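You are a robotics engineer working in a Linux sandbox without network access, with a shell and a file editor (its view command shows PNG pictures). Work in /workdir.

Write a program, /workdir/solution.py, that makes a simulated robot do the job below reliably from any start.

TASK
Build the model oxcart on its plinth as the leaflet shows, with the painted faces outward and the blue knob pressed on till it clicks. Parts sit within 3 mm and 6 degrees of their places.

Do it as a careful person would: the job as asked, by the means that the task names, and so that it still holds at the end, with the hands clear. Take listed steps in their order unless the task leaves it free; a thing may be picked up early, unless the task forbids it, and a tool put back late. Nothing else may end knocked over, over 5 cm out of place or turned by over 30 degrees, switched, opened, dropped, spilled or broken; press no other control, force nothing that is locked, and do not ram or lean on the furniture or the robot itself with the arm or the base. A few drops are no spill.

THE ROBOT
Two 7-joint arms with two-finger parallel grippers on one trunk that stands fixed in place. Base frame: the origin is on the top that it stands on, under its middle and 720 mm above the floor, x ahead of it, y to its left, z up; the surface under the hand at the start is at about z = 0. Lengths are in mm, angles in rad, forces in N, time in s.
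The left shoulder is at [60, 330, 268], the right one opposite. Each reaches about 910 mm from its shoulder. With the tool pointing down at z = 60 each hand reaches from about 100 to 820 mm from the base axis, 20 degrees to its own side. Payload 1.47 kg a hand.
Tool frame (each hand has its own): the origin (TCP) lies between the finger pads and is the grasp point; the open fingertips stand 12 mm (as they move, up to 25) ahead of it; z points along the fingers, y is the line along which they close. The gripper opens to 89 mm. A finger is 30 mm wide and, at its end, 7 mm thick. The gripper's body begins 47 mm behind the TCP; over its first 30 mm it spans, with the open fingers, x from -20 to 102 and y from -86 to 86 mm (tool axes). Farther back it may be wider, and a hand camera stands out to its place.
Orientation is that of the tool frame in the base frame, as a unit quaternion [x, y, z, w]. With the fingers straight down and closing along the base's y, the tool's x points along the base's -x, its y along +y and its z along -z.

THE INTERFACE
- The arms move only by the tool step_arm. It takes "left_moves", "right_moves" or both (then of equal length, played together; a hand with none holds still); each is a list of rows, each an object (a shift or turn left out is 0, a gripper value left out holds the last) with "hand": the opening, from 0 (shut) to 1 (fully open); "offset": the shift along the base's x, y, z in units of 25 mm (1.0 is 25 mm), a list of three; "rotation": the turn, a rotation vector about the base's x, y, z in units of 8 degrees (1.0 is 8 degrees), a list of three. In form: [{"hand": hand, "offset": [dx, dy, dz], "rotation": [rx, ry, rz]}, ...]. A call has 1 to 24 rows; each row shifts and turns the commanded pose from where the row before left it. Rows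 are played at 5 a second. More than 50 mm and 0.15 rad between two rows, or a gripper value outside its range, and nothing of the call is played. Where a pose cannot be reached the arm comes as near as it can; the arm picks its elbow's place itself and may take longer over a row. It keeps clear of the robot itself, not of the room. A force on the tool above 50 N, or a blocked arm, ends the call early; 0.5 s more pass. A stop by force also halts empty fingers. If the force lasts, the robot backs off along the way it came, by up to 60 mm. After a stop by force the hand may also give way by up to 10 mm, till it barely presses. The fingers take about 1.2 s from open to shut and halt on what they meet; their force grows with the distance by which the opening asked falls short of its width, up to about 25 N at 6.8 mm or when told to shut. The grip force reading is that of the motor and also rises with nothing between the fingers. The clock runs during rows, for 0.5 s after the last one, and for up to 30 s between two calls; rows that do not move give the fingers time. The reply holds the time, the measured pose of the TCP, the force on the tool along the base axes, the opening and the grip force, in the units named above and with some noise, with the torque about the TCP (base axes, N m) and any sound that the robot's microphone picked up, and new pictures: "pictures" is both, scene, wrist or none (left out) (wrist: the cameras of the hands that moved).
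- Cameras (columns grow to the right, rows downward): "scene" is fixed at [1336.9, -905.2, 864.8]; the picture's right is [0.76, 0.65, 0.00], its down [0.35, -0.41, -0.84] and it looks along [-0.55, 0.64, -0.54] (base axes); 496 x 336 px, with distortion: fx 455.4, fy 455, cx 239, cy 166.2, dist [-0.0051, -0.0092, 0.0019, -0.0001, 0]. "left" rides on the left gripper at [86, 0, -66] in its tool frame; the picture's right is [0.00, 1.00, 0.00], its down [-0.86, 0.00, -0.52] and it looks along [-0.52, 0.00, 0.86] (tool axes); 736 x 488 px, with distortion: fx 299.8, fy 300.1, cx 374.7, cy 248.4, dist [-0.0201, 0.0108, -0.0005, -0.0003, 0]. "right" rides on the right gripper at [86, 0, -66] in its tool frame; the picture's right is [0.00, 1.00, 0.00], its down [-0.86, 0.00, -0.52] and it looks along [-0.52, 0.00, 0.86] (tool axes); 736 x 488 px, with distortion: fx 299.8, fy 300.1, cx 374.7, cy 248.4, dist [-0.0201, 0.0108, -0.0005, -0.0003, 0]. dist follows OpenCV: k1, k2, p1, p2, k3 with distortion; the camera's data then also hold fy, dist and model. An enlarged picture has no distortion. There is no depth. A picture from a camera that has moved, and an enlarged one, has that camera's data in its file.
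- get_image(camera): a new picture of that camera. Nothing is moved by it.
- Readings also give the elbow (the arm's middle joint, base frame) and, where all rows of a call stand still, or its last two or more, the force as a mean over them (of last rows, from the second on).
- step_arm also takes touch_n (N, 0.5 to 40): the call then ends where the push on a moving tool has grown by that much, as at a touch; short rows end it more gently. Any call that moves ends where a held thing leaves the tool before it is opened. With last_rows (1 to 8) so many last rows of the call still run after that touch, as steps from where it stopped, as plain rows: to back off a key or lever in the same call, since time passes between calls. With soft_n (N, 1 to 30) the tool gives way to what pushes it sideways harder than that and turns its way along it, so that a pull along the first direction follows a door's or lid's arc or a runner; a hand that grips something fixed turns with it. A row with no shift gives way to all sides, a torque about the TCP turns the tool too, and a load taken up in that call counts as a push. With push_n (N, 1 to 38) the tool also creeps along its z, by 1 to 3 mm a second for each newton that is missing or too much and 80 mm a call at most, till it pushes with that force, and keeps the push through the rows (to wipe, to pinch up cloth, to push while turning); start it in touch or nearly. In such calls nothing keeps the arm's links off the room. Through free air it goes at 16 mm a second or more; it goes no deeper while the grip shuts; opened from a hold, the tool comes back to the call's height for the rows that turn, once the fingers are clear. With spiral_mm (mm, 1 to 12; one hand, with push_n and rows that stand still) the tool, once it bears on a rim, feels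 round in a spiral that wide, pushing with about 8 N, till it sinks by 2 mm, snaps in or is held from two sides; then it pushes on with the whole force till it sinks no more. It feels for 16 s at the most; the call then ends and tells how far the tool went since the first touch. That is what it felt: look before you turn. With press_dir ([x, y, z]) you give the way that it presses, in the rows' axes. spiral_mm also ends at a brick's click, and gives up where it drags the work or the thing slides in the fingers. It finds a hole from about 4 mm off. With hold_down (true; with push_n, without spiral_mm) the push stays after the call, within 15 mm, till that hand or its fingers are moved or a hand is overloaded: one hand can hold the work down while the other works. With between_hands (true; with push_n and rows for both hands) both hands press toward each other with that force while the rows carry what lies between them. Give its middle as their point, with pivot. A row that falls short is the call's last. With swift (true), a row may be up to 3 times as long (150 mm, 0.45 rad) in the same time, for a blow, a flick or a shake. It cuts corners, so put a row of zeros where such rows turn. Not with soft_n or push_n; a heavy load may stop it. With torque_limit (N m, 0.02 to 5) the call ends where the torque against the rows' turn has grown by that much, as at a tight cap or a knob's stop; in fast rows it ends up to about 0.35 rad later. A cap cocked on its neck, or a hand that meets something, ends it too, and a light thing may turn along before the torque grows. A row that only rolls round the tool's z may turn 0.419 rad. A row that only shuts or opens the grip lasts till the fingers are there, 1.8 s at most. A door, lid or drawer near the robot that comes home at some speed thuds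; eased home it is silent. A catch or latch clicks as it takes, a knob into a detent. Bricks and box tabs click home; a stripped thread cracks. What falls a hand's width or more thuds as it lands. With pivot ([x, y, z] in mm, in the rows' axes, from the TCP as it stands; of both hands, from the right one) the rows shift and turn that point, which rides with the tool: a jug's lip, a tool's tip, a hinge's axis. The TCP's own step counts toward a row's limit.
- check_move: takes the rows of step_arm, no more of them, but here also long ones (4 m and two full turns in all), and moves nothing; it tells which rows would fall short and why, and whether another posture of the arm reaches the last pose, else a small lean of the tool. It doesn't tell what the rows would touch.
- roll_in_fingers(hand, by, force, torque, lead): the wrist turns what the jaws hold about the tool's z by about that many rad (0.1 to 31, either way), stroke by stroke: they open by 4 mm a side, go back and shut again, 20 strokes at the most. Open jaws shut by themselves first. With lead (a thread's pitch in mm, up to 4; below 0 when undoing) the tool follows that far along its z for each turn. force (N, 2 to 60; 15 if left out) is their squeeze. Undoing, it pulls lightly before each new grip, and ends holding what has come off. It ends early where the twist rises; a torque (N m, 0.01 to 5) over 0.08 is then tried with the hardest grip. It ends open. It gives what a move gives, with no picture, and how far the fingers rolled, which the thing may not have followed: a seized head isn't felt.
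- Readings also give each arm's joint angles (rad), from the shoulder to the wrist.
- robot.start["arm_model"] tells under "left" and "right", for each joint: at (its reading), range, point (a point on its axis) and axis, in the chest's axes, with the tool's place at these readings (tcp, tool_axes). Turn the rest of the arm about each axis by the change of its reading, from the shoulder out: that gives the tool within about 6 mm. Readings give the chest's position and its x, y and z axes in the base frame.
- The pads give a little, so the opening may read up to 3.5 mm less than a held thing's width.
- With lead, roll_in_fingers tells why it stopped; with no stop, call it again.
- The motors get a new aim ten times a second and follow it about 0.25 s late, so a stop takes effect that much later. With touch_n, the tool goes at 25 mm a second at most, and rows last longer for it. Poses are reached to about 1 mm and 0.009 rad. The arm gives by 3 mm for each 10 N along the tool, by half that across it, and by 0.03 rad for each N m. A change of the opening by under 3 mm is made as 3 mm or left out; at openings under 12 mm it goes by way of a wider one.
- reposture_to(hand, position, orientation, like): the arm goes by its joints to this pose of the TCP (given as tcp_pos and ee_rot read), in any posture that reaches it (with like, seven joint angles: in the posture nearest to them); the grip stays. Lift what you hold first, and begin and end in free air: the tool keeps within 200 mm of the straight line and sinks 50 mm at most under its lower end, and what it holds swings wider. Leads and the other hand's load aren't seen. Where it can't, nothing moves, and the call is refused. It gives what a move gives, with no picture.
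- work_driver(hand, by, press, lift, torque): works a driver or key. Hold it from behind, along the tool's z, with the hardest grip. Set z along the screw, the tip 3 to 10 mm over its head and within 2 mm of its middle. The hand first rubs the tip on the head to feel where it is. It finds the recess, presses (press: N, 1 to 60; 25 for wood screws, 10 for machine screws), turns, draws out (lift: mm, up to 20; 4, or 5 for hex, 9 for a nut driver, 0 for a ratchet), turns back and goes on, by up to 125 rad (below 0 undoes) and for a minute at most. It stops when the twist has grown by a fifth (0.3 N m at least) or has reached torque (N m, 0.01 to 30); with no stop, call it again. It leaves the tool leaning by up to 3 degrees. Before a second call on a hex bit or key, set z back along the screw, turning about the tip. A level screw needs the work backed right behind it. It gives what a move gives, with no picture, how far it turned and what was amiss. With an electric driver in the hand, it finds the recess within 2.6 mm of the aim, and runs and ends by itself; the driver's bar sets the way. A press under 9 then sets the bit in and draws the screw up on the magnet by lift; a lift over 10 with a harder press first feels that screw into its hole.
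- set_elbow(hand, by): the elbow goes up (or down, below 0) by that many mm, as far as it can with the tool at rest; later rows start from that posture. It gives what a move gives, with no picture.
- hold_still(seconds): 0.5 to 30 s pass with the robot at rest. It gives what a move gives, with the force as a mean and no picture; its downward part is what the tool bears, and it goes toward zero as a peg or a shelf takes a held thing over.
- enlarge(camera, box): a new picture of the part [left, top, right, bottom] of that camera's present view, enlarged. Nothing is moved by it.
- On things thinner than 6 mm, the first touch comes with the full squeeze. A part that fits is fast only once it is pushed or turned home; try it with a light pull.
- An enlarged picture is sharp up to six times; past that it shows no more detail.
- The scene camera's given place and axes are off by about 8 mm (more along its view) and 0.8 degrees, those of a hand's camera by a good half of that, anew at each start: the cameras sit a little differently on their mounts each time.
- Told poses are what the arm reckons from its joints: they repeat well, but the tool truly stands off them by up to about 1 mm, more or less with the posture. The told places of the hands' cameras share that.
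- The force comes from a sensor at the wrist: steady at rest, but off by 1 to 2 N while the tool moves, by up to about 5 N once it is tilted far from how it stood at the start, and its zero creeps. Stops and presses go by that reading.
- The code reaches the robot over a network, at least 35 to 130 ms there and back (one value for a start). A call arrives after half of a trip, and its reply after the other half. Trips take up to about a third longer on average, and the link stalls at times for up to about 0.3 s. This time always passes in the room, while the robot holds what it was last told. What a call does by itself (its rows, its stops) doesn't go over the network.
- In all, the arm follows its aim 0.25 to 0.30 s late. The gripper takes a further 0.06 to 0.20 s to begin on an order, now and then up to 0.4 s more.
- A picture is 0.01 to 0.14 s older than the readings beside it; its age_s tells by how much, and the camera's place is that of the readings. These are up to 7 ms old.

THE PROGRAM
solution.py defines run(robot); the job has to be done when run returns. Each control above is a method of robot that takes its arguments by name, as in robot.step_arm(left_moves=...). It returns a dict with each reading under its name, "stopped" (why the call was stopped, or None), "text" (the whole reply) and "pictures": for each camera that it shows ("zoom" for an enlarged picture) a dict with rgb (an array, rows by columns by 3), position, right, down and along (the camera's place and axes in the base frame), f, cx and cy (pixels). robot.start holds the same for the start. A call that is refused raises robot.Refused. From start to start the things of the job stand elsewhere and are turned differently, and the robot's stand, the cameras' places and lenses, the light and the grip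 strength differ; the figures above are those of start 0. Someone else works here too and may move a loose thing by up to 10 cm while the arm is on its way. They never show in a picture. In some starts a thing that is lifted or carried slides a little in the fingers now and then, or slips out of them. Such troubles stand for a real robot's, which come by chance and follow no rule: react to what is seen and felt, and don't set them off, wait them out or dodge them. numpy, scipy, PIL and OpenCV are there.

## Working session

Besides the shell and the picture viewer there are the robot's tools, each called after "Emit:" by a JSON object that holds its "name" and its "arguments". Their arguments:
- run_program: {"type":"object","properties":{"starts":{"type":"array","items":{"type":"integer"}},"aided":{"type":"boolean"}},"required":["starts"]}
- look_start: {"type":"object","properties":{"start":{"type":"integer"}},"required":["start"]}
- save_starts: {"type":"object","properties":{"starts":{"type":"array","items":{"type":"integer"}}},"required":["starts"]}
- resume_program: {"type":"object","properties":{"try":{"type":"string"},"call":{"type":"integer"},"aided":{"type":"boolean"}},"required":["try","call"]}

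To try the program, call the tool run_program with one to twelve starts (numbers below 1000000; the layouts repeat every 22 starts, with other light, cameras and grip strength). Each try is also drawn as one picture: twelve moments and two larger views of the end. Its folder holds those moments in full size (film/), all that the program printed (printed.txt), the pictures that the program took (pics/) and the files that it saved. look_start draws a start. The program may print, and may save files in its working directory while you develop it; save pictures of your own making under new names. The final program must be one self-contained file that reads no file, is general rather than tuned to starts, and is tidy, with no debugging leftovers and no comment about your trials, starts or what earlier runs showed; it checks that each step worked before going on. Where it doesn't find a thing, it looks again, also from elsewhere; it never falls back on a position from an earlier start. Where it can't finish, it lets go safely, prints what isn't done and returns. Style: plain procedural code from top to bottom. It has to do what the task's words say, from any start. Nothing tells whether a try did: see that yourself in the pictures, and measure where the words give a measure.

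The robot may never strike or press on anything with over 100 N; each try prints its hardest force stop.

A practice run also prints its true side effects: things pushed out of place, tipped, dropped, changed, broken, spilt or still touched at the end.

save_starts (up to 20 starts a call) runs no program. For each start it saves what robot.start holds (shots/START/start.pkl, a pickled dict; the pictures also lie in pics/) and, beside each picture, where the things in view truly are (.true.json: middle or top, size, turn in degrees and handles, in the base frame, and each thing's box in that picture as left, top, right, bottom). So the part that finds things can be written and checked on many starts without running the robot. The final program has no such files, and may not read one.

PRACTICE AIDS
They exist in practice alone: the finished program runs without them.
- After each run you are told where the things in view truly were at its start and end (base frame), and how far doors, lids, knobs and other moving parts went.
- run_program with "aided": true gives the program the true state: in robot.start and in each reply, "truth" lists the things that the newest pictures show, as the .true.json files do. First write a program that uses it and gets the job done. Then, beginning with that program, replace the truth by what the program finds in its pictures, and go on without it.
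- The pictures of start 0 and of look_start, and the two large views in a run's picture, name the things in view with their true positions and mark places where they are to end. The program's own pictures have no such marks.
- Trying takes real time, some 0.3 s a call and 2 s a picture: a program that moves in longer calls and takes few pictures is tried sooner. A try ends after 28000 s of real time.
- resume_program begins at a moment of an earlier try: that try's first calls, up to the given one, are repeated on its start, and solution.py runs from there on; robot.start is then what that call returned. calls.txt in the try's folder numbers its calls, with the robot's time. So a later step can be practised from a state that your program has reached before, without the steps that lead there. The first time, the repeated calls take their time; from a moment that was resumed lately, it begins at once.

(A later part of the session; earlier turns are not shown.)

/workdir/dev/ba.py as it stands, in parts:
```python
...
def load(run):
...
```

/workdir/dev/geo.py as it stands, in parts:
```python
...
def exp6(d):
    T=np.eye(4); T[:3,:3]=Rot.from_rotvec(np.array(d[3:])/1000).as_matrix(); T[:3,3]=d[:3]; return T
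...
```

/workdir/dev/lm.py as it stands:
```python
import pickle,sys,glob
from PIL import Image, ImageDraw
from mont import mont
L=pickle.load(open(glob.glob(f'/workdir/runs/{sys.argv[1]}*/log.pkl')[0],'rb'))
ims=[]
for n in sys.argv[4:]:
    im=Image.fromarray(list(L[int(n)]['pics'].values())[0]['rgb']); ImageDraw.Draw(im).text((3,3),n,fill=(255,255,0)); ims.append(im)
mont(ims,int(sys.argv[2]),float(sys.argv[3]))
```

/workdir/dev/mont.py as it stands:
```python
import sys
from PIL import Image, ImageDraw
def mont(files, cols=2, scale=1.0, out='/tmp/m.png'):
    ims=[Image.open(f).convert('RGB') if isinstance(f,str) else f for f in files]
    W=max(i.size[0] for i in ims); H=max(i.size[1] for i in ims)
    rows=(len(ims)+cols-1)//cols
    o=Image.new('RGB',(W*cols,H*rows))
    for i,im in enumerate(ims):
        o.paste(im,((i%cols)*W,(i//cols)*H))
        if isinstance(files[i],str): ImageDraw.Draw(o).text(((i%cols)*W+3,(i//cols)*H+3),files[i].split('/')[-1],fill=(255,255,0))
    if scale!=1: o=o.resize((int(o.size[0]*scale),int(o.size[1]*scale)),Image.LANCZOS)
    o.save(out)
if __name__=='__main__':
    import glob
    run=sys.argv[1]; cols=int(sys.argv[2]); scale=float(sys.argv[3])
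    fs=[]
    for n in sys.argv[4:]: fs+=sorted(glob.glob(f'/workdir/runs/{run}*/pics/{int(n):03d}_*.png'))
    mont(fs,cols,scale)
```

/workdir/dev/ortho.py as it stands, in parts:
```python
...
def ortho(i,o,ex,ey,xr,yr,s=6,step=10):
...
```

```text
truly, at the start (base frame, mm): dark plinth middle [468.0, -18.0, 37.0], turned -89.0 degrees; red chassis middle [476.0, -312.0, 40.0], turned 84.0 degrees; painted wheel middle [490.0, -399.0, 63.0], turned 174.0 degrees; brass linchpin middle [613.0, -324.0, 29.0], turned -31.0 degrees; painted wheel middle [507.0, -229.0, 63.0], turned -6.0 degrees; brass linchpin middle [668.0, -128.0, 21.0], turned -9.0 degrees; cart floor middle [443.0, 178.0, 21.0], turned 90.0 degrees; painted cart side middle [447.0, 285.0, 50.0], turned -90.0 degrees; painted cart side middle [447.0, 330.0, 50.0], turned 90.0 degrees; painted end gate middle [413.0, 381.0, 37.0], turned 180.0 degrees; painted end gate middle [513.0, 380.0, 37.0], turned 180.0 degrees; little coffee sack middle [564.0, 481.0, 37.0], turned 61.0 degrees; little coffee sack middle [639.0, 234.0, 45.0], turned -89.0 degrees; yellow tie bar middle [580.0, 178.0, 14.0], turned 97.0 degrees; yellow tie bar middle [461.0, 469.0, 6.0], turned 53.0 degrees; green yoke middle [668.0, 13.0, 12.0], turned 109.0 degrees
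truly, at the end (base frame, mm): dark plinth middle [468.0, -18.0, 37.0], turned -89.0 degrees; red chassis middle [476.0, -312.0, 40.0], turned 84.0 degrees; painted wheel middle [490.0, -399.0, 63.0], turned 174.0 degrees; brass linchpin middle [613.0, -324.0, 29.0], turned -31.0 degrees; painted wheel middle [507.0, -229.0, 63.0], turned -6.0 degrees; brass linchpin middle [668.0, -128.0, 21.0], turned -9.0 degrees; cart floor middle [443.0, 178.0, 21.0], turned 90.0 degrees; painted cart side middle [447.0, 285.0, 50.0], turned -90.0 degrees; painted cart side middle [447.0, 330.0, 50.0], turned 90.0 degrees; painted end gate middle [413.0, 381.0, 37.0], turned 180.0 degrees; painted end gate middle [513.0, 380.0, 37.0], turned 180.0 degrees; little coffee sack middle [564.0, 481.0, 37.0], turned 61.0 degrees; little coffee sack middle [639.0, 234.0, 45.0], turned -89.0 degrees; yellow tie bar middle [580.0, 178.0, 14.0], turned 97.0 degrees; yellow tie bar middle [461.0, 469.0, 6.0], turned 53.0 degrees; green yoke middle [668.0, 13.0, 12.0], turned 109.0 degrees

right repo [480.5 -48.4 285. ] err [ 0.05  0.37 -0.25] [-0.1   0.06 -0.28] dq [ 0.    0.   -0.01 -0.    0.   -0.    0.  ] q [ 0.52  0.14  0.    1.7   0.17  1.36 -1.97] dt 1.5 None
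right repo [ 480.2 -165.3  272.6] err [ 0.2  -0.04 -0.11] [-0.06 -0.01 -0.08] dq [ 0.06 -0.   -0.06  0.   -0.   -0.    0.  ] q [ 0.45 -0.03  0.    1.94 -0.16  1.31 -1.07] dt 1.9 None
right repo [ 551.6 -416.3  279.1] err [ 0.02 -0.19  0.56] [-0.11  0.09  0.03] dq [ 0. -0.  0. -0. -0.  0.  0.] q [-0.24  0.37  0.    1.39  0.13  1.71 -2.77] dt 2.8 None
right repo [ 485.6 -373.6  283.7] err [0.05 0.13 0.42] [ 0.12 -0.1  -0.24] dq [ 0.03 -0.   -0.03 -0.   -0.    0.    0.01] q [-0.1  -0.17  0.    2.06 -0.    1.25 -0.28] dt 3.7 None
right repo [ 500.  -358.2  264.2] err [ 0.   -0.01 -0.08] [ 0.03 -0.06 -0.17] dq [ 0.01 -0.   -0.01  0.    0.   -0.    0.  ] q [-0.19 -0.09  0.    2.04  0.27  1.25  1.29] dt 2.6 None
right repo [478.9 -66.  285.6] err [-0.33  0.47  0.25] [-0.33  0.06 -0.07] dq [-0.38  0.01  0.39 -0.01 -0.02  0.01  0.01] q [ 0.6   0.03  0.    1.85 -0.09  1.23  1.24] dt 1.7 None
right repo [ 380.3 -480.   330.2] err [0.3 0.  0.2] [ 0.   -0.32  0.16] dq [-0.01 -0.    0.01  0.    0.01 -0.01 -0.01] q [-0.44 -0.43  0.    2.16 -0.    1.41 -2.01] dt 4.7 None
left repo [480.3  47.6 285.2] err [-0.15 -1.17 -0.05] [-0.12  0.2  -0.33] dq [-0.02  0.    0.02 -0.    0.    0.   -0.  ] q [ 0.52  0.14  0.    1.7   0.17  1.36 -1.97] dt 1.8 None
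left repo [479.8 166.1 272.4] err [-0.2   0.84 -0.31] [-0.1  -0.15 -0.09] dq [ 0.03 -0.   -0.03  0.01 -0.   -0.01 -0.  ] q [ 0.45 -0.03  0.    1.94 -0.16  1.31 -1.07] dt 1.9 None
left repo [552.  416.9 279. ] err [0.42 0.79 0.46] [-0.05 -0.22 -0.12] dq [-0.01 -0.    0.01  0.   -0.   -0.   -0.  ] q [-0.24  0.37  0.    1.39  0.13  1.71 -2.77] dt 2.7 None
left repo [485.3 374.2 283.3] err [-0.25  0.47  0.02] [ 0.11 -0.01  0.02] dq [ 0.02 -0.   -0.02  0.   -0.   -0.    0.  ] q [-0.1  -0.17  0.    2.06 -0.    1.25 -0.28] dt 3.7 None
left repo [499.9 358.4 264.1] err [-0.1   0.21 -0.18] [-0.19 -0.04  0.33] dq [ 0.01 -0.   -0.01  0.    0.   -0.    0.  ] q [-0.19 -0.09  0.    2.04  0.27  1.25  1.28] dt 2.7 None
left repo [478.7  65.7 284.9] err [-0.53 -0.77 -0.45] [ 0.02 -0.04 -0.42] dq [-0.39  0.    0.39  0.   -0.01 -0.    0.01] q [ 0.6   0.03  0.    1.85 -0.09  1.23  1.24] dt 1.9 None
left repo [379.6 480.5 329.6] err [-0.4  0.5 -0.4] [ 0.08 -0.08  0.08] dq [-0.01 -0.    0.    0.    0.   -0.01 -0.  ] q [-0.44 -0.43  0.    2.16 -0.    1.41 -2.01] dt 4.5 None

start 14: the program ran to its end; ended at 56 s after 39 calls; force stops 0; side effects: none; picture: runs/006_start14/film.png
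truly, at the start (base frame, mm): dark plinth middle [479.0, -61.0, 37.0], turned 85.0 degrees; red chassis middle [493.0, -337.0, 40.0], turned 91.0 degrees; painted wheel middle [517.0, -422.0, 63.0], turned -179.0 degrees; brass linchpin middle [456.0, -509.0, 21.0], turned -2.0 degrees; painted wheel middle [514.0, -251.0, 63.0], turned 1.0 degrees; brass linchpin middle [509.0, -211.0, 29.0], turned -90.0 degrees; cart floor middle [437.0, 130.0, 21.0], turned 90.0 degrees; painted cart side middle [440.0, 238.0, 50.0], turned -90.0 degrees; painted cart side middle [440.0, 282.0, 50.0], turned 90.0 degrees; painted end gate middle [405.0, 333.0, 37.0], turned 180.0 degrees; painted end gate middle [505.0, 333.0, 37.0], turned -180.0 degrees; little coffee sack middle [572.0, 184.0, 45.0], turned 64.0 degrees; little coffee sack middle [248.0, 330.0, 37.0], turned -111.0 degrees; yellow tie bar middle [558.0, 408.0, 6.0], turned 27.0 degrees; yellow tie bar middle [641.0, 333.0, 14.0], turned -176.0 degrees; green yoke middle [670.0, 189.0, 19.0], turned 59.0 degrees
truly, at the end (base frame, mm): dark plinth middle [479.0, -61.0, 37.0], turned 85.0 degrees; red chassis middle [493.0, -337.0, 40.0], turned 91.0 degrees; painted wheel middle [517.0, -422.0, 63.0], turned -179.0 degrees; brass linchpin middle [456.0, -509.0, 21.0], turned -2.0 degrees; painted wheel middle [514.0, -251.0, 63.0], turned 1.0 degrees; brass linchpin middle [509.0, -211.0, 29.0], turned -90.0 degrees; cart floor middle [437.0, 130.0, 21.0], turned 90.0 degrees; painted cart side middle [440.0, 238.0, 50.0], turned -90.0 degrees; painted cart side middle [440.0, 282.0, 50.0], turned 90.0 degrees; painted end gate middle [405.0, 333.0, 37.0], turned 180.0 degrees; painted end gate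 middle [505.0, 333.0, 37.0], turned -180.0 degrees; little coffee sack middle [572.0, 184.0, 45.0], turned 64.0 degrees; little coffee sack middle [248.0, 330.0, 37.0], turned -111.0 degrees; yellow tie bar middle [558.0, 408.0, 6.0], turned 27.0 degrees; yellow tie bar middle [641.0, 333.0, 14.0], turned -176.0 degrees; green yoke middle [670.0, 189.0, 19.0], turned 59.0 degrees
2.9 None
right repo [480.4 -48.3 284.8] err [-0.05  0.47 -0.45] [-0.3   0.12 -0.01] dq [-0.    0.    0.   -0.01 -0.    0.    0.01] q [ 0.52  0.14  0.    1.7   0.17  1.36 -1.97] dt 1.4 None
right repo [ 479.2 -165.6  272.3] err [-0.8  -0.34 -0.41] [-0.06  0.14 -0.26] dq [ 0.05  0.   -0.05 -0.   -0.    0.    0.  ] q [ 0.45 -0.03  0.    1.94 -0.16  1.31 -1.07] dt 1.9 None
right repo [ 551.6 -416.4  278.9] err [ 0.02 -0.29  0.36] [ 0.07 -0.09 -0.01] dq [ 0.03 -0.   -0.04  0.    0.01  0.   -0.01] q [-0.24  0.37  0.    1.39  0.13  1.71 -2.77] dt 2.8 None
right repo [ 485.3 -373.7  283.3] err [-0.25  0.03  0.02] [ 0.    0.   -0.13] dq [ 0.  0. -0.  0. -0. -0.  0.] q [-0.1  -0.17  0.    2.06  0.    1.25 -0.28] dt 3.6 None
right repo [ 500.2 -358.6  263.9] err [ 0.2  -0.41 -0.38] [-0.05 -0.02  0.16] dq [-0.01  0.    0.01 -0.    0.    0.   -0.  ] q [-0.19 -0.09  0.    2.04  0.27  1.25  1.28] dt 2.6 None
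right repo [479.9 -66.9 285.5] err [ 0.67 -0.43  0.15] [-0.14  0.23 -0.32] dq [-0.4   0.01  0.41 -0.01 -0.02  0.01  0.02] q [ 0.6   0.03  0.    1.85 -0.09  1.23  1.24] dt 2.5 None
right repo [ 379.8 -480.2  329.6] err [-0.2 -0.2 -0.4] [-0.16 -0.   -0.16] dq [ 0.01 -0.   -0.01  0.   -0.01 -0.    0.01] q [-0.44 -0.43  0.    2.16  0.    1.41 -2.01] dt 5.3 None
left repo [480.5  47.7 284.6] err [ 0.05 -1.07 -0.65] [-0.02  0.24 -0.34] dq [-0.03  0.    0.04 -0.01 -0.    0.   -0.  ] q [ 0.52  0.14  0.    1.7   0.17  1.36 -1.97] dt 2.0 None
left repo [479.5 165.4 272.5] err [-0.5   0.14 -0.21] [-0.02 -0.1   0.24] dq [ 0.02 -0.   -0.02  0.   -0.   -0.    0.01] q [ 0.45 -0.03  0.    1.94 -0.16  1.31 -1.07] dt 1.8 None
left repo [551.5 417.1 278.6] err [-0.08  0.99  0.06] [-0.08  0.02  0.11] dq [-0.  0. -0. -0.  0.  0. -0.] q [-0.24  0.37  0.    1.4   0.13  1.71 -2.77] dt 2.8 None
left repo [485.2 373.5 283.5] err [-0.35 -0.23  0.22] [0.   0.   0.13] dq [ 0.03 -0.   -0.03  0.   -0.01  0.    0.01] q [-0.1  -0.17  0.    2.06  0.    1.25 -0.28] dt 3.7 None
left repo [500.1 358.  264.3] err [ 0.1  -0.19  0.02] [ 0.13 -0.06  0.17] dq [ 0.01 -0.   -0.01  0.   -0.   -0.    0.01] q [-0.19 -0.08  0.    2.04  0.27  1.25  1.28] dt 2.6 None
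left repo [478.9  66.3 285.7] err [-0.33 -0.17  0.35] [ 0.09  0.11 -0.3 ] dq [-0.38  0.    0.39 -0.   -0.01  0.01  0.01] q [ 0.6   0.03  0.    1.85 -0.09  1.23  1.24] dt 1.7 None
left repo [379.5 480.4 330.2] err [-0.5  0.4  0.2] [ 0.08 -0.08  0.16] dq [ 0.01 -0.   -0.01 -0.   -0.    0.    0.  ] q [-0.44 -0.43  0.    2.16  0.    1.41 -2.01] dt 4.5 None

start 19: the program ran to its end; ended at 57 s after 39 calls; force stops 0; side effects: none; picture: runs/006_start19/film.png
truly, at the start (base frame, mm): dark plinth middle [477.0, -12.0, 37.0], turned 94.0 degrees; red chassis middle [480.0, -306.0, 40.0], turned 92.0 degrees; painted wheel middle [506.0, -390.0, 63.0], turned -178.0 degrees; brass linchpin middle [597.0, -148.0, 9.0], turned -18.0 degrees; painted wheel middle [499.0, -219.0, 63.0], turned 2.0 degrees; brass linchpin middle [675.0, 32.0, 21.0], turned -157.0 degrees; cart floor middle [437.0, 180.0, 21.0], turned 90.0 degrees; painted cart side middle [440.0, 288.0, 50.0], turned -90.0 degrees; painted cart side middle [440.0, 332.0, 50.0], turned 90.0 degrees; painted end gate middle [405.0, 383.0, 37.0], turned 180.0 degrees; painted end gate middle [505.0, 383.0, 37.0], turned 180.0 degrees; little coffee sack middle [493.0, 473.0, 37.0], turned -106.0 degrees; little coffee sack middle [587.0, 488.0, 37.0], turned -159.0 degrees; yellow tie bar middle [552.0, 166.0, 14.0], turned 81.0 degrees; yellow tie bar middle [644.0, 222.0, 14.0], turned 77.0 degrees; green yoke middle [697.0, 179.0, 12.0], turned -87.0 degrees
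truly, at the end (base frame, mm): dark plinth middle [477.0, -12.0, 37.0], turned 94.0 degrees; red chassis middle [480.0, -306.0, 40.0], turned 92.0 degrees; painted wheel middle [506.0, -390.0, 63.0], turned -178.0 degrees; brass linchpin middle [597.0, -148.0, 9.0], turned -18.0 degrees; painted wheel middle [499.0, -219.0, 63.0], turned 2.0 degrees; brass linchpin middle [675.0, 32.0, 21.0], turned -157.0 degrees; cart floor middle [437.0, 180.0, 21.0], turned 90.0 degrees; painted cart side middle [440.0, 288.0, 50.0], turned -90.0 degrees; painted cart side middle [440.0, 332.0, 50.0], turned 90.0 degrees; painted end gate middle [405.0, 383.0, 37.0], turned 180.0 degrees; painted end gate middle [505.0, 383.0, 37.0], turned 180.0 degrees; little coffee sack middle [493.0, 473.0, 37.0], turned -106.0 degrees; little coffee sack middle [587.0, 488.0, 37.0], turned -159.0 degrees; yellow tie bar middle [552.0, 166.0, 14.0], turned 81.0 degrees; yellow tie bar middle [644.0, 222.0, 14.0], turned 77.0 degrees; green yoke middle [697.0, 179.0, 12.0], turned -87.0 degrees
1.41 -2.01] dt 2.8 None
right repo [480.3 -49.1 284.7] err [-0.15 -0.33 -0.55] [ 0.12 -0.03 -0.15] dq [-0.09 -0.    0.09  0.01 -0.01 -0.01  0.01] q [ 0.52  0.14  0.    1.7   0.17  1.36 -1.97] dt 1.5 None
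right repo [ 479.5 -165.3  273.1] err [-0.5  -0.04  0.39] [ 0.02  0.06 -0.25] dq [-0.04  0.    0.04 -0.    0.    0.    0.  ] q [ 0.45 -0.03  0.    1.94 -0.16  1.31 -1.07] dt 1.9 None
right repo [ 551.9 -416.3  278.3] err [ 0.32 -0.19 -0.24] [ 0.1   0.02 -0.01] dq [ 0.03  0.   -0.04 -0.    0.01  0.   -0.01] q [-0.24  0.36  0.    1.4   0.13  1.71 -2.77] dt 2.7 None
right repo [ 485.6 -374.2  283.4] err [ 0.05 -0.47  0.12] [0.11 0.01 0.1 ] dq [ 0.    0.   -0.01  0.    0.   -0.   -0.  ] q [-0.1  -0.17  0.    2.06 -0.    1.25 -0.28] dt 3.6 None
right repo [ 500.3 -358.   264.4] err [0.3  0.19 0.12] [-0.05  0.16  0.02] dq [-0.01  0.    0.01 -0.   -0.    0.01  0.  ] q [-0.19 -0.09  0.    2.04  0.27  1.25  1.28] dt 2.6 None
right repo [479.8 -67.1 285.3] err [ 0.57 -0.63 -0.05] [-0.22  0.02  0.04] dq [-0.4   0.    0.41 -0.   -0.02  0.    0.01] q [ 0.6   0.03  0.    1.85 -0.09  1.23  1.24] dt 2.5 None
right repo [ 380.  -479.5  329.6] err [ 0.   0.5 -0.4] [ 0.   -0.32 -0.16] dq [-0.01 -0.    0.01  0.    0.01 -0.    0.  ] q [-0.44 -0.43  0.    2.16 -0.    1.41 -2.01] dt 5.3 None
left repo [480.   47.9 285. ] err [-0.45 -0.87 -0.25] [ 0.22 -0.04 -0.23] dq [-0.04  0.    0.04 -0.   -0.01  0.    0.  ] q [ 0.52  0.14  0.    1.7   0.17  1.36 -1.97] dt 2.0 None
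left repo [480.2 165.4 272.1] err [ 0.2   0.14 -0.61] [-0.18  0.06  0.25] dq [ 0.01 -0.   -0.01  0.    0.   -0.    0.  ] q [ 0.45 -0.03  0.    1.94 -0.16  1.31 -1.07] dt 1.8 None
left repo [551.6 416.2 278.8] err [0.02 0.09 0.26] [0.03 0.06 0.09] dq [-0.02  0.    0.02 -0.   -0.01  0.    0.01] q [-0.24  0.36  0.    1.39  0.13  1.71 -2.77] dt 2.7 None
left repo [485.7 373.5 283. ] err [ 0.15 -0.23 -0.28] [0.24 0.09 0.24] dq [ 0.01  0.   -0.01 -0.   -0.01  0.    0.01] q [-0.1  -0.17  0.    2.06  0.    1.25 -0.28] dt 3.6 None
left repo [499.8 358.4 264.4] err [-0.2   0.21  0.12] [-0.11  0.    0.  ] dq [-0. -0.  0.  0.  0.  0. -0.] q [-0.19 -0.09  0.    2.04  0.27  1.25  1.28] dt 2.6 None
left repo [479.8  67.6 285.3] err [ 0.57  1.13 -0.05] [ 0.02 -0.16  0.31] dq [-0.4   0.    0.4   0.   -0.01 -0.    0.01] q [ 0.6   0.03  0.    1.85 -0.09  1.23  1.24] dt 2.5 None
left repo [379.8 479.8 329.7] err [-0.2 -0.2 -0.3] [0.08 0.08 0.  ] dq [ 0. -0.  0.  0.  0. -0.  0.] q [-0.44 -0.43  0.    2.16 -0.    1.41 -2.01] dt 5.2 None
```

```bash
ls /workdir/runs
```

```text
002_start8
003_start0
004_start0
005_start9
006_start0
006_start1
006_start13
006_start14
006_start19
006_start2
006_start3
006_start4
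006_start7
006_start9
```

```bash
cd /workdir/dev; python3 lm.py 006_start7 3 0.68 1 2 3 4 5 6 7 8 9 10 11 12; python3 - <<'E'
import pickle
L=pickle.load(open('/workdir/runs/006_start7/log.pkl','rb'))
print(L[1]['truth'][:3]); print({k:v for k,v in L[1]['pics']['right'].items() if k!='rgb'})
E
```

```text
[{'name': 'dark plinth', 'centre': [476.0, -12.0, 37.0], 'size': [200.0, 260.0, 73.0], 'yaw': 84.0, 'tilt': 0, 'foot_top_z': [0.0, 73.0]}, {'name': 'red chassis', 'centre': [490.0, -303.0, 40.0], 'size': [198.0, 199.0, 47.0], 'yaw': 85.0, 'tilt': 0, 'foot_top_z': [16.0, 63.0]}, {'name': 'painted wheel', 'centre': [504.0, -390.0, 63.0], 'size': [111.0, 111.0, 24.0], 'yaw': 175.0, 'tilt': 90, 'foot_top_z': [6.0, 121.0]}]
{'position': array([424.5,  -2.5, 365.3]), 'right': array([ 0.6427,  0.7662, -0.001 ]), 'down': array([ 0.7156, -0.5999,  0.3579]), 'along': array([ 0.2737, -0.2307, -0.9337]), 'f': 299.8, 'cx': 374.7, 'cy': 248.4, 'fy': 300.1, 'dist': array([-0.0201,  0.0108, -0.0005, -0.0003,  0.    ]), 'model': 'radial', 'age_s': 0.05}
```

View /tmp/m.png

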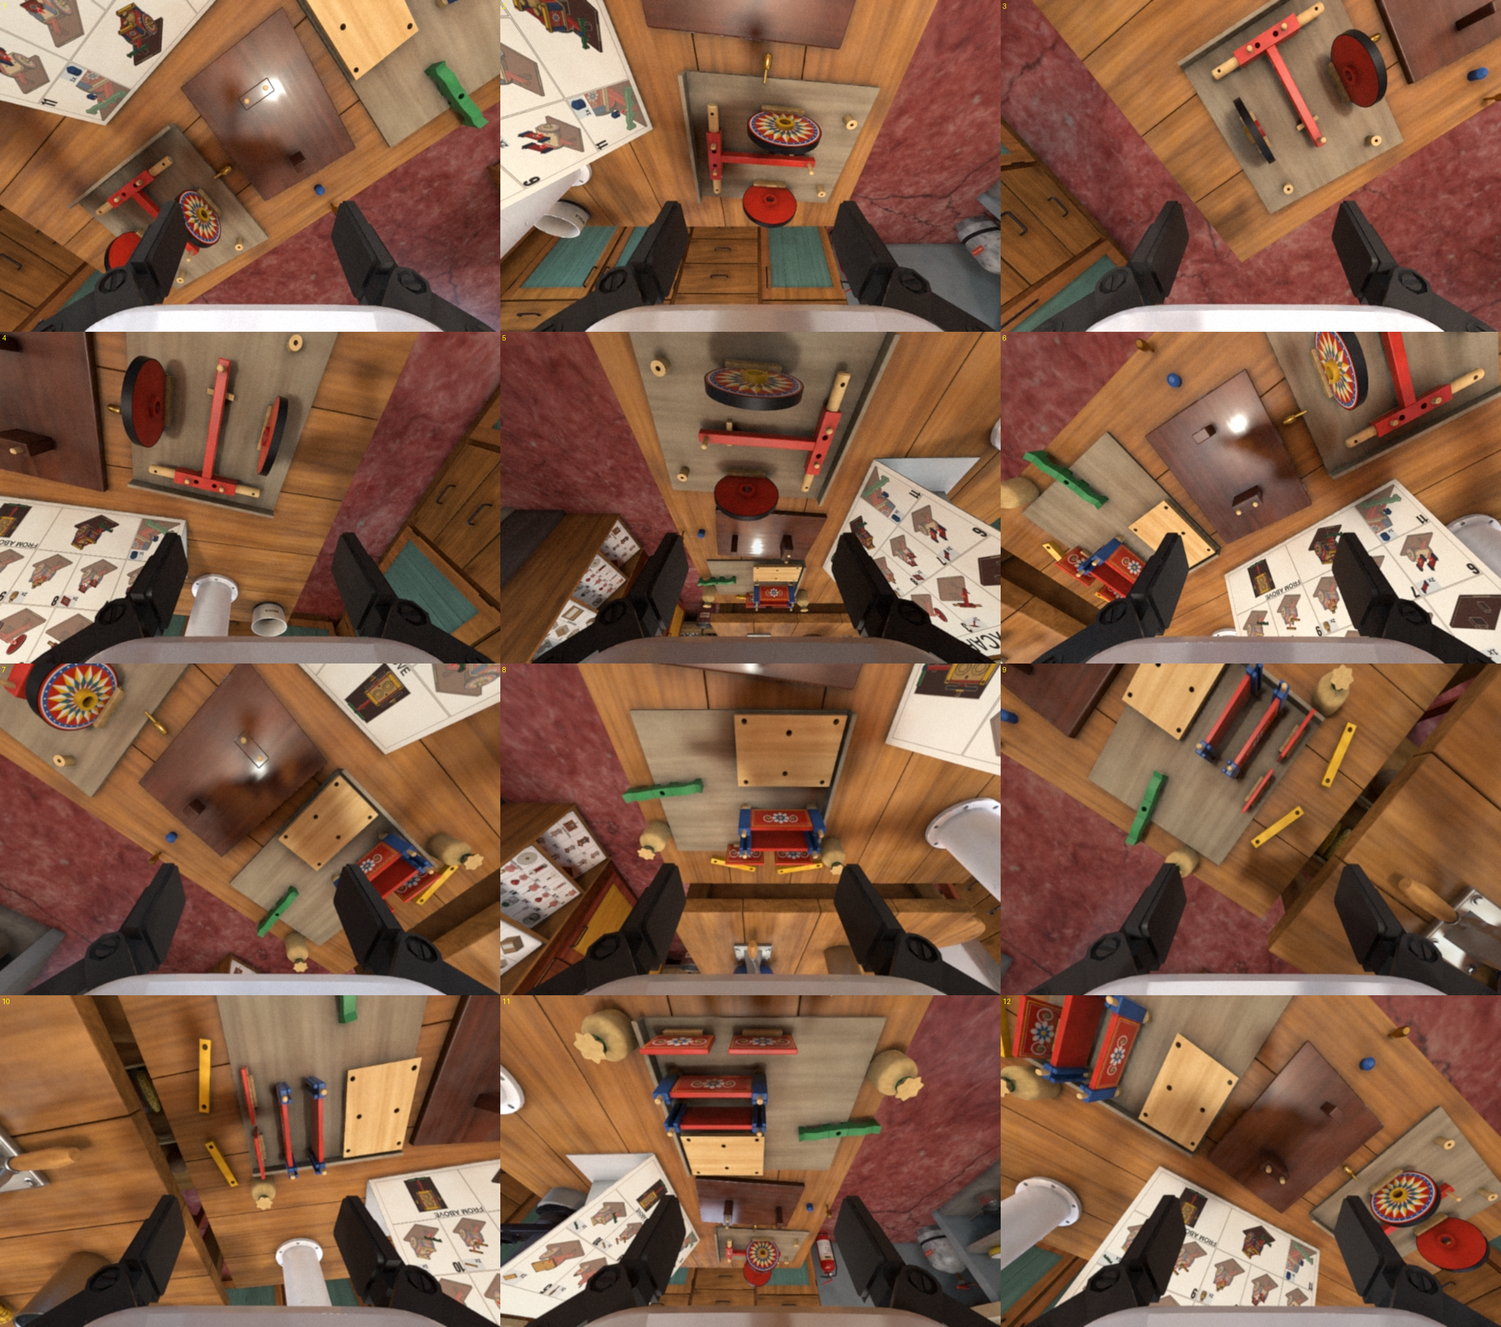

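```bash
cd /workdir/dev; python3 - <<'E'
import pickle,numpy as np
from scipy.spatial.transform import Rotation as Rot
np.set_printoptions(precision=2,suppress=True)
for i in range(20):
    s=pickle.load(open(f'/workdir/shots/{i}/start.pkl','rb'))
    o=[]
    for h in ('left','right'):
        p=s['pictures'][h]; R=Rot.from_quat(s[h+'_ee_rot']).as_matrix()
        o+=[((p['position']-s[h+'_tcp_pos'])@R).round(0),p['along']@R]
    print(i,*o,p['rgb'].shape,p['f'],p['cx'],p['cy'],p['dist'][:2],p['model'])
E
```

```text
0 [ 86.   0. -66.] [-0.52 -0.    0.86] [ 86.   0. -66.] [-0.52 -0.    0.86] (488, 736, 3) 299.8 374.7 248.4 [-0.02  0.01] radial
1 [ 86.   1. -66.] [-0.52 -0.    0.86] [ 86.   1. -66.] [-0.52  0.    0.86] (488, 736, 3) 299.8 374.7 248.4 [-0.02  0.01] radial
2 [ 87.   0. -66.] [-0.52 -0.    0.86] [ 87.   1. -66.] [-0.52 -0.    0.86] (488, 736, 3) 299.8 374.7 248.4 [-0.02  0.01] radial
3 [ 87.   1. -66.] [-0.52  0.    0.86] [ 87.   2. -66.] [-0.52  0.    0.86] (488, 736, 3) 299.8 374.7 248.4 [-0.02  0.01] radial
4 [ 87.  -0. -66.] [-0.52 -0.    0.86] [ 87.   0. -67.] [-0.52 -0.    0.86] (488, 736, 3) 299.8 374.7 248.4 [-0.02  0.01] radial
5 [ 86.   0. -66.] [-0.52 -0.    0.86] [ 85.   0. -66.] [-0.52 -0.    0.86] (488, 736, 3) 299.8 374.7 248.4 [-0.02  0.01] radial
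6 [ 87.   0. -66.] [-0.52 -0.    0.86] [ 85.   1. -62.] [-0.52 -0.    0.86] (488, 736, 3) 299.8 374.7 248.4 [-0.02  0.01] radial
7 [ 86.  -0. -66.] [-0.52  0.    0.86] [ 86.  -1. -66.] [-0.52  0.    0.86] (488, 736, 3) 299.8 374.7 248.4 [-0.02  0.01] radial
8 [ 86.   0. -66.] [-0.52  0.    0.86] [ 86.   1. -66.] [-0.52 -0.    0.86] (488, 736, 3) 299.8 374.7 248.4 [-0.02  0.01] radial
9 [ 87.   0. -66.] [-0.52 -0.    0.86] [ 87.   0. -66.] [-0.52 -0.    0.86] (488, 736, 3) 299.8 374.7 248.4 [-0.02  0.01] radial
10 [ 86.  -0. -66.] [-0.52  0.    0.86] [ 86.  -1. -67.] [-0.52  0.    0.86] (488, 736, 3) 299.8 374.7 248.4 [-0.02  0.01] radial
11 [ 87.   0. -66.] [-0.52  0.    0.86] [ 87.   1. -66.] [-0.52  0.    0.86] (488, 736, 3) 299.8 374.7 248.4 [-0.02  0.01] radial
12 [ 87.  -0. -66.] [-0.52  0.    0.86] [ 87.   0. -66.] [-0.52 -0.    0.86] (488, 736, 3) 299.8 374.7 248.4 [-0.02  0.01] radial
13 [ 86.   0. -66.] [-0.52  0.    0.86] [ 86.   1. -66.] [-0.52  0.    0.86] (488, 736, 3) 299.8 374.7 248.4 [-0.02  0.01] radial
14 [ 86.  -0. -67.] [-0.52  0.    0.86] [ 86.  -1. -66.] [-0.52  0.    0.86] (488, 736, 3) 299.8 374.7 248.4 [-0.02  0.01] radial
15 [ 86.   0. -66.] [-0.52 -0.    0.86] [ 86.   0. -66.] [-0.52  0.    0.86] (488, 736, 3) 299.8 374.7 248.4 [-0.02  0.01] radial
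16 [ 86.  -0. -66.] [-0.52 -0.    0.86] [ 86.  -1. -66.] [-0.52  0.    0.86] (488, 736, 3) 299.8 374.7 248.4 [-0.02  0.01] radial
17 [ 83.   0. -62.] [-0.52  0.    0.85] [ 86.   0. -66.] [-0.52  0.    0.86] (488, 736, 3) 299.8 374.7 248.4 [-0.02  0.01] radial
18 [ 86.   0. -66.] [-0.52  0.    0.86] [ 86.  -0. -66.] [-0.52  0.    0.86] (488, 736, 3) 299.8 374.7 248.4 [-0.02  0.01] radial
19 [ 87.   0. -66.] [-0.52  0.    0.86] [ 87.   1. -66.] [-0.52 -0.    0.86] (488, 736, 3) 299.8 374.7 248.4 [-0.02  0.01] radial
```

```bash
cd /workdir/dev; python3 - <<'E'
import pickle,numpy as np
from PIL import Image, ImageDraw
from mont import mont
ims=[]
for s in [0,1,2,3,4,7,9,13,14,19]:
    L=pickle.load(open(f'/workdir/runs/006_start{s}/log.pkl','rb'))
    for i in (3,9):
        p=list(L[i]['pics'].values())[0]; im=Image.fromarray(p['rgb']); ImageDraw.Draw(im).text((3,3),f'{s} {i} {p["f"]}',fill=(255,255,0)); ims.append(im)
mont(ims,4,0.5)
E
```

```text
(no output)
```

View /tmp/m.png

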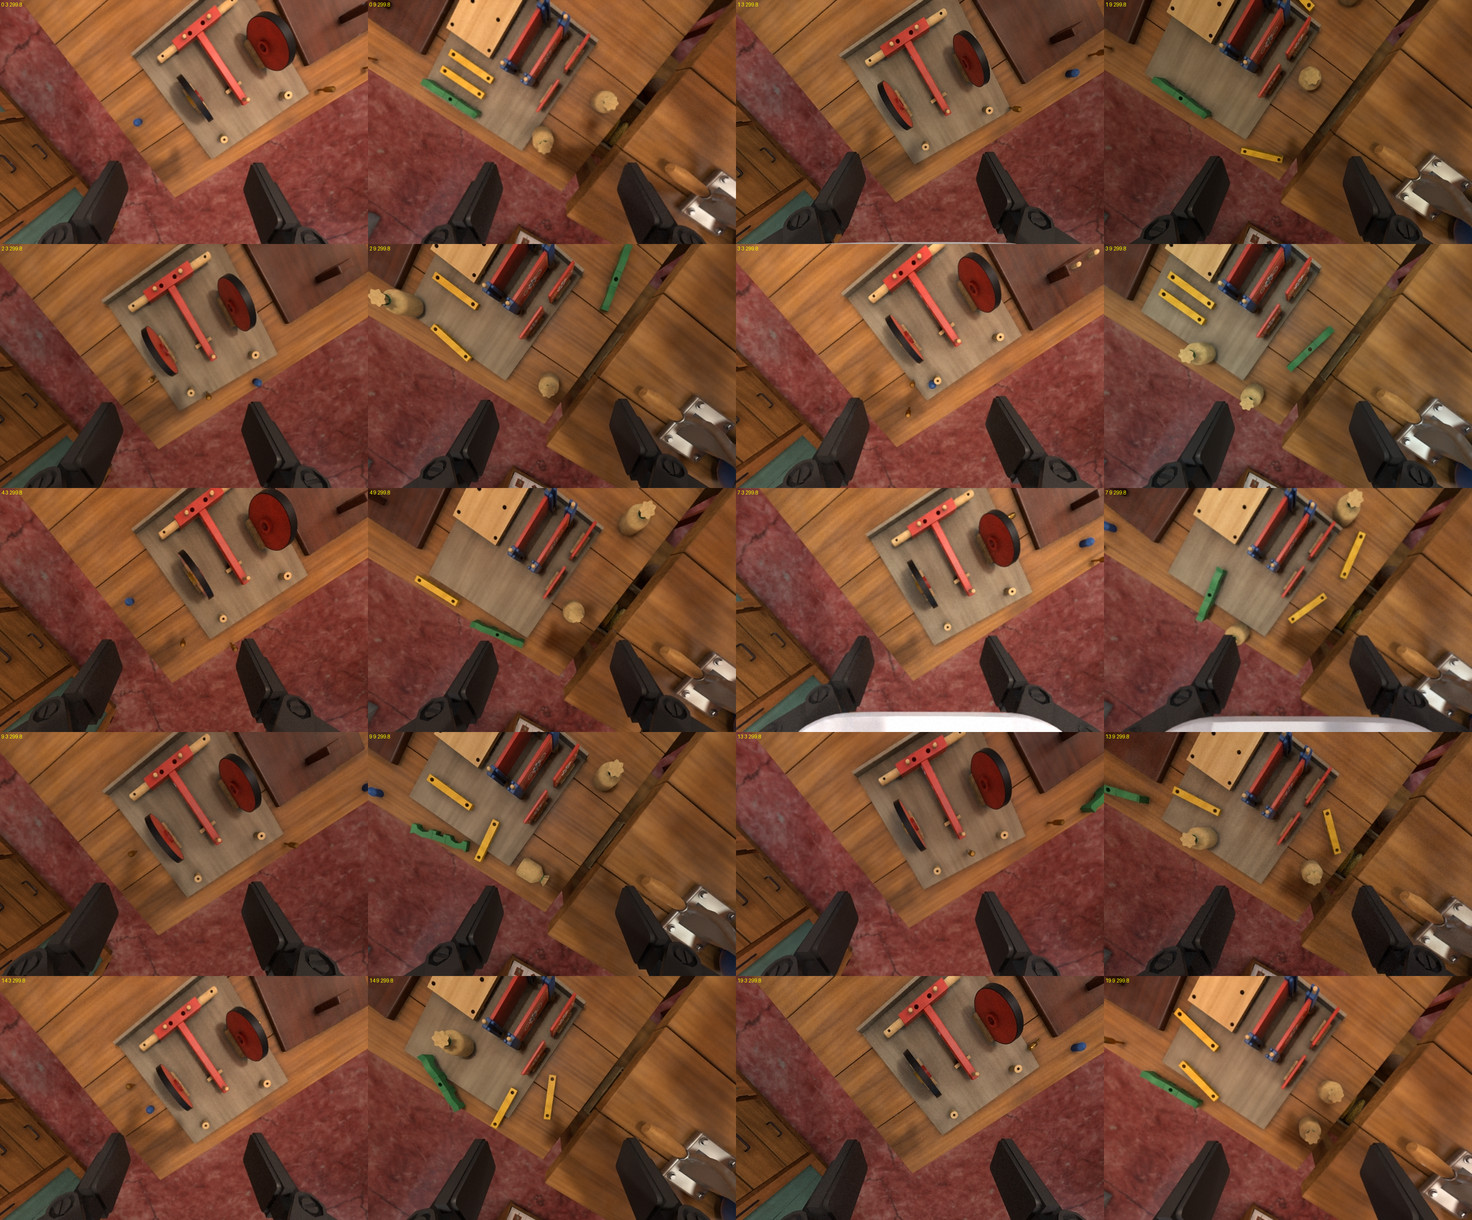

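```bash
cd /workdir/dev; python3 lm.py 004 2 1 95 97 98 107 113 114; python3 - <<'E'
import pickle
L=pickle.load(open('/workdir/runs/004_start0/log.pkl','rb'))
print([(i,L[i]['widths']) for i in range(95,115)]); print(L[95]['left'],L[97]['left'])
E
```

```text
[(95, (88.8, 88.8)), (96, (88.8, 88.8)), (97, (88.8, 88.8)), (98, (88.8, 88.8)), (99, (88.8, 88.8)), (100, (60.1, 88.8)), (101, (60.1, 88.8)), (102, (60.1, 88.8)), (103, (39.9, 88.8)), (104, (39.9, 88.8)), (105, (39.9, 88.8)), (106, (20.1, 88.8)), (107, (20.1, 88.8)), (108, (20.1, 88.8)), (109, (9.9, 88.8)), (110, (9.9, 88.8)), (111, (9.9, 88.8)), (112, (0.0, 88.8)), (113, (0.0, 88.8)), (114, (0.0, 88.8))]
(array([520.8,  48.9, 199.7]), array([[ 0.999996  ,  0.00199599, -0.00200399],
       [ 0.00200399, -0.99999   ,  0.00399798],
       [-0.00199599, -0.00400198, -0.99999   ]])) (array([519.8,  49.3, 200.5]), array([[-0.00283184, -0.999995  , -0.00140842],
       [-0.999987  ,  0.00282583,  0.00424525],
       [-0.00424125,  0.00142042, -0.99999   ]]))
```

View /tmp/m.png

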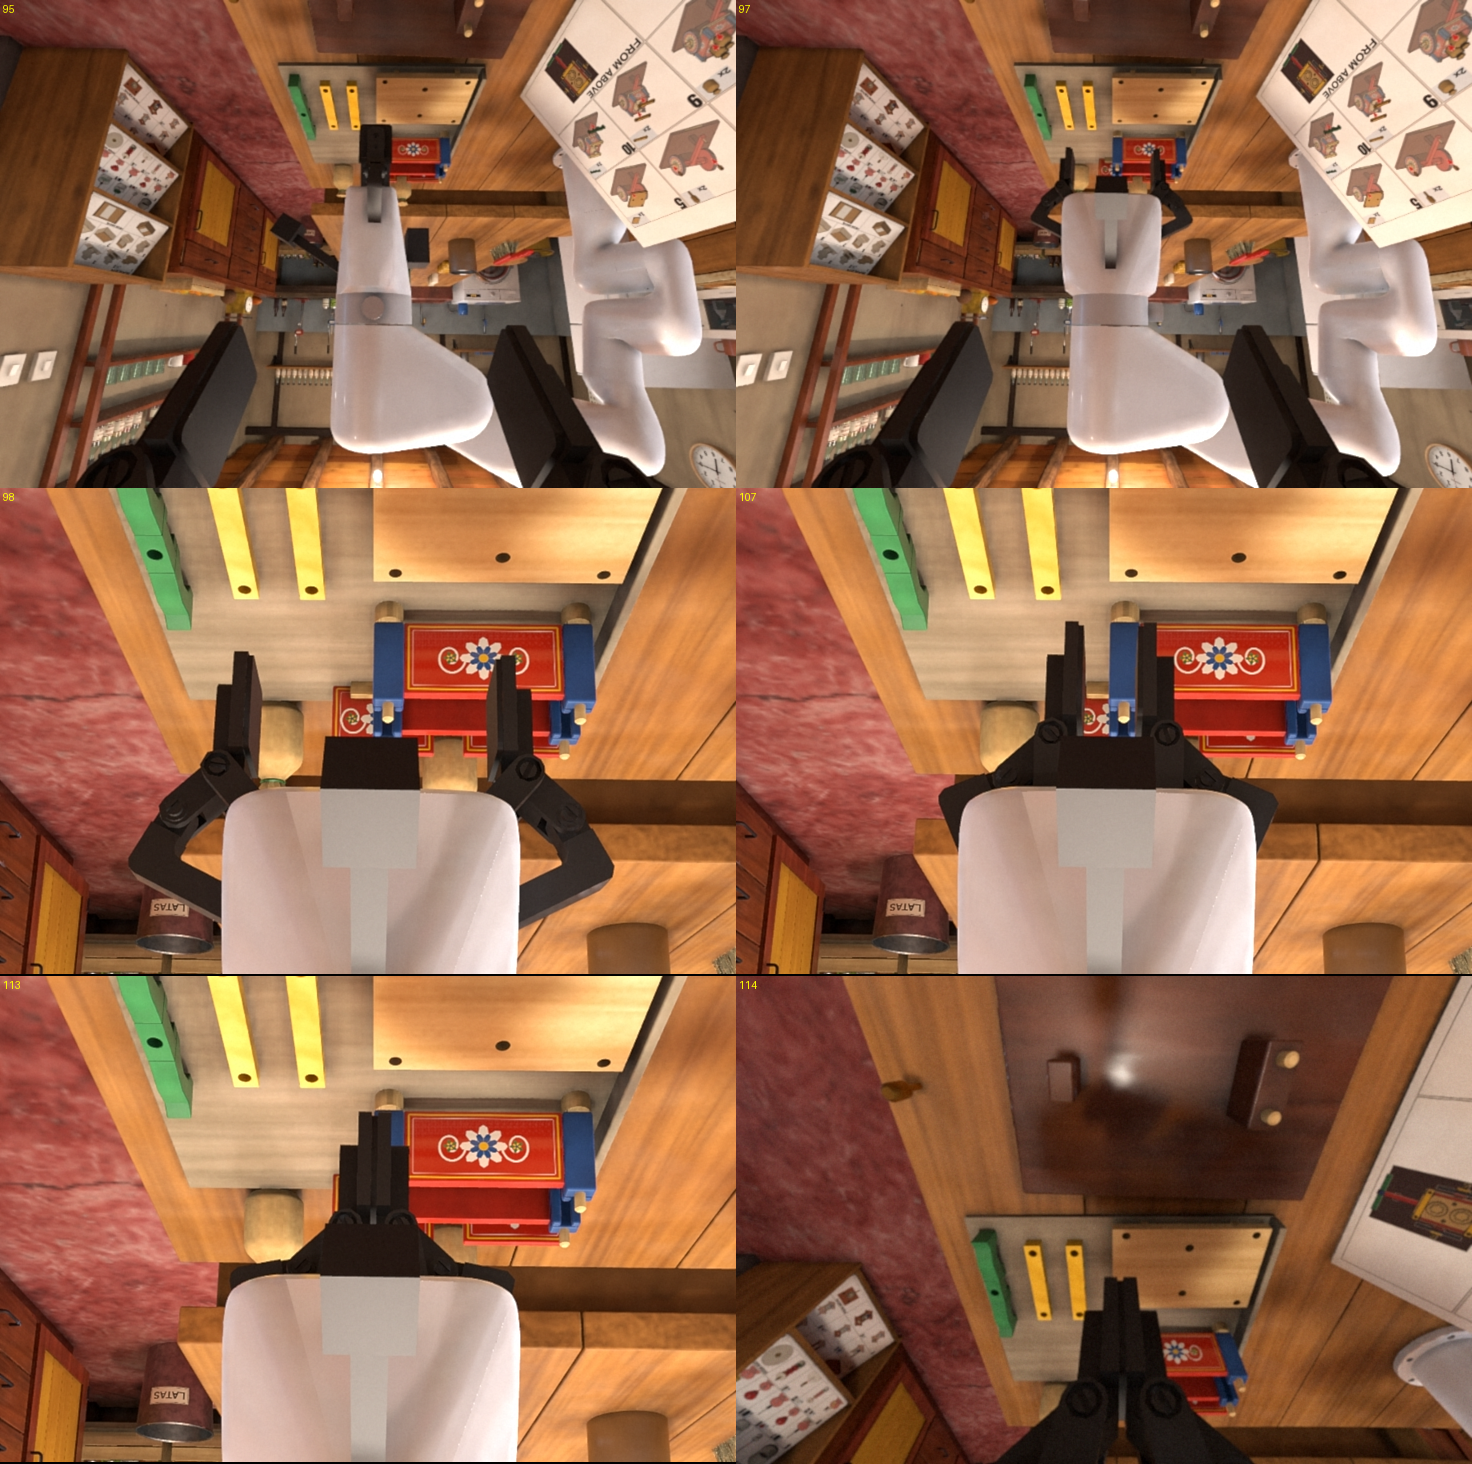

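```bash
cd /workdir/dev; cat > t2.py <<'E'
import pickle,numpy as np,cv2
from geo import *
from ba import load
import ortho as O
from mont import mont
st=pickle.load(open('st004.pkl','rb')); print(st['cal'])
L=pickle.load(open('/workdir/runs/004_start0/log.pkl','rb'))
V={v['i']:v for v in load('004')}
def prep(i,hand):
    v=V[i]; C=np.eye(4); C[:3,:3]=v['R']; C[:3,3]=v['p']; C=C@exp6(st['cal'][hand]); K=v['K'].copy(); K[:2,2]-=.5
    O.V[i]=dict(v,K=K,pc=C[:3,3],Rc=C[:3,:3],rgb=(255*(v['rgb']/255)**0.6).astype(np.uint8))
for i in (95,97,98,107): prep(i,'right')
p,R=L[95]['left']; a=O.ortho(95,p,R[:,0],R[:,2],(-130,130),(-300,30),3,20)
p,R=L[97]['left']; b=O.ortho(97,p,R[:,1],R[:,2],(-130,130),(-300,30),3,20)
c=O.ortho(98,p+15*R[:,0],R[:,1],R[:,2],(-100,0),(-100,30),7,10)
p,R=L[107]['left']; d=O.ortho(107,p+15*R[:,0],R[:,1],R[:,2],(-80,20),(-100,30),7,10)
mont([a,b,c,d],2,0.9)
E
python3 t2.py
```

```text
{'right': array([  1.716,  -3.624,   1.372,   4.468,  -7.317, -12.584]), 'left': array([-3.043, -4.592,  0.296, -0.961, -4.746, -2.751])}
```

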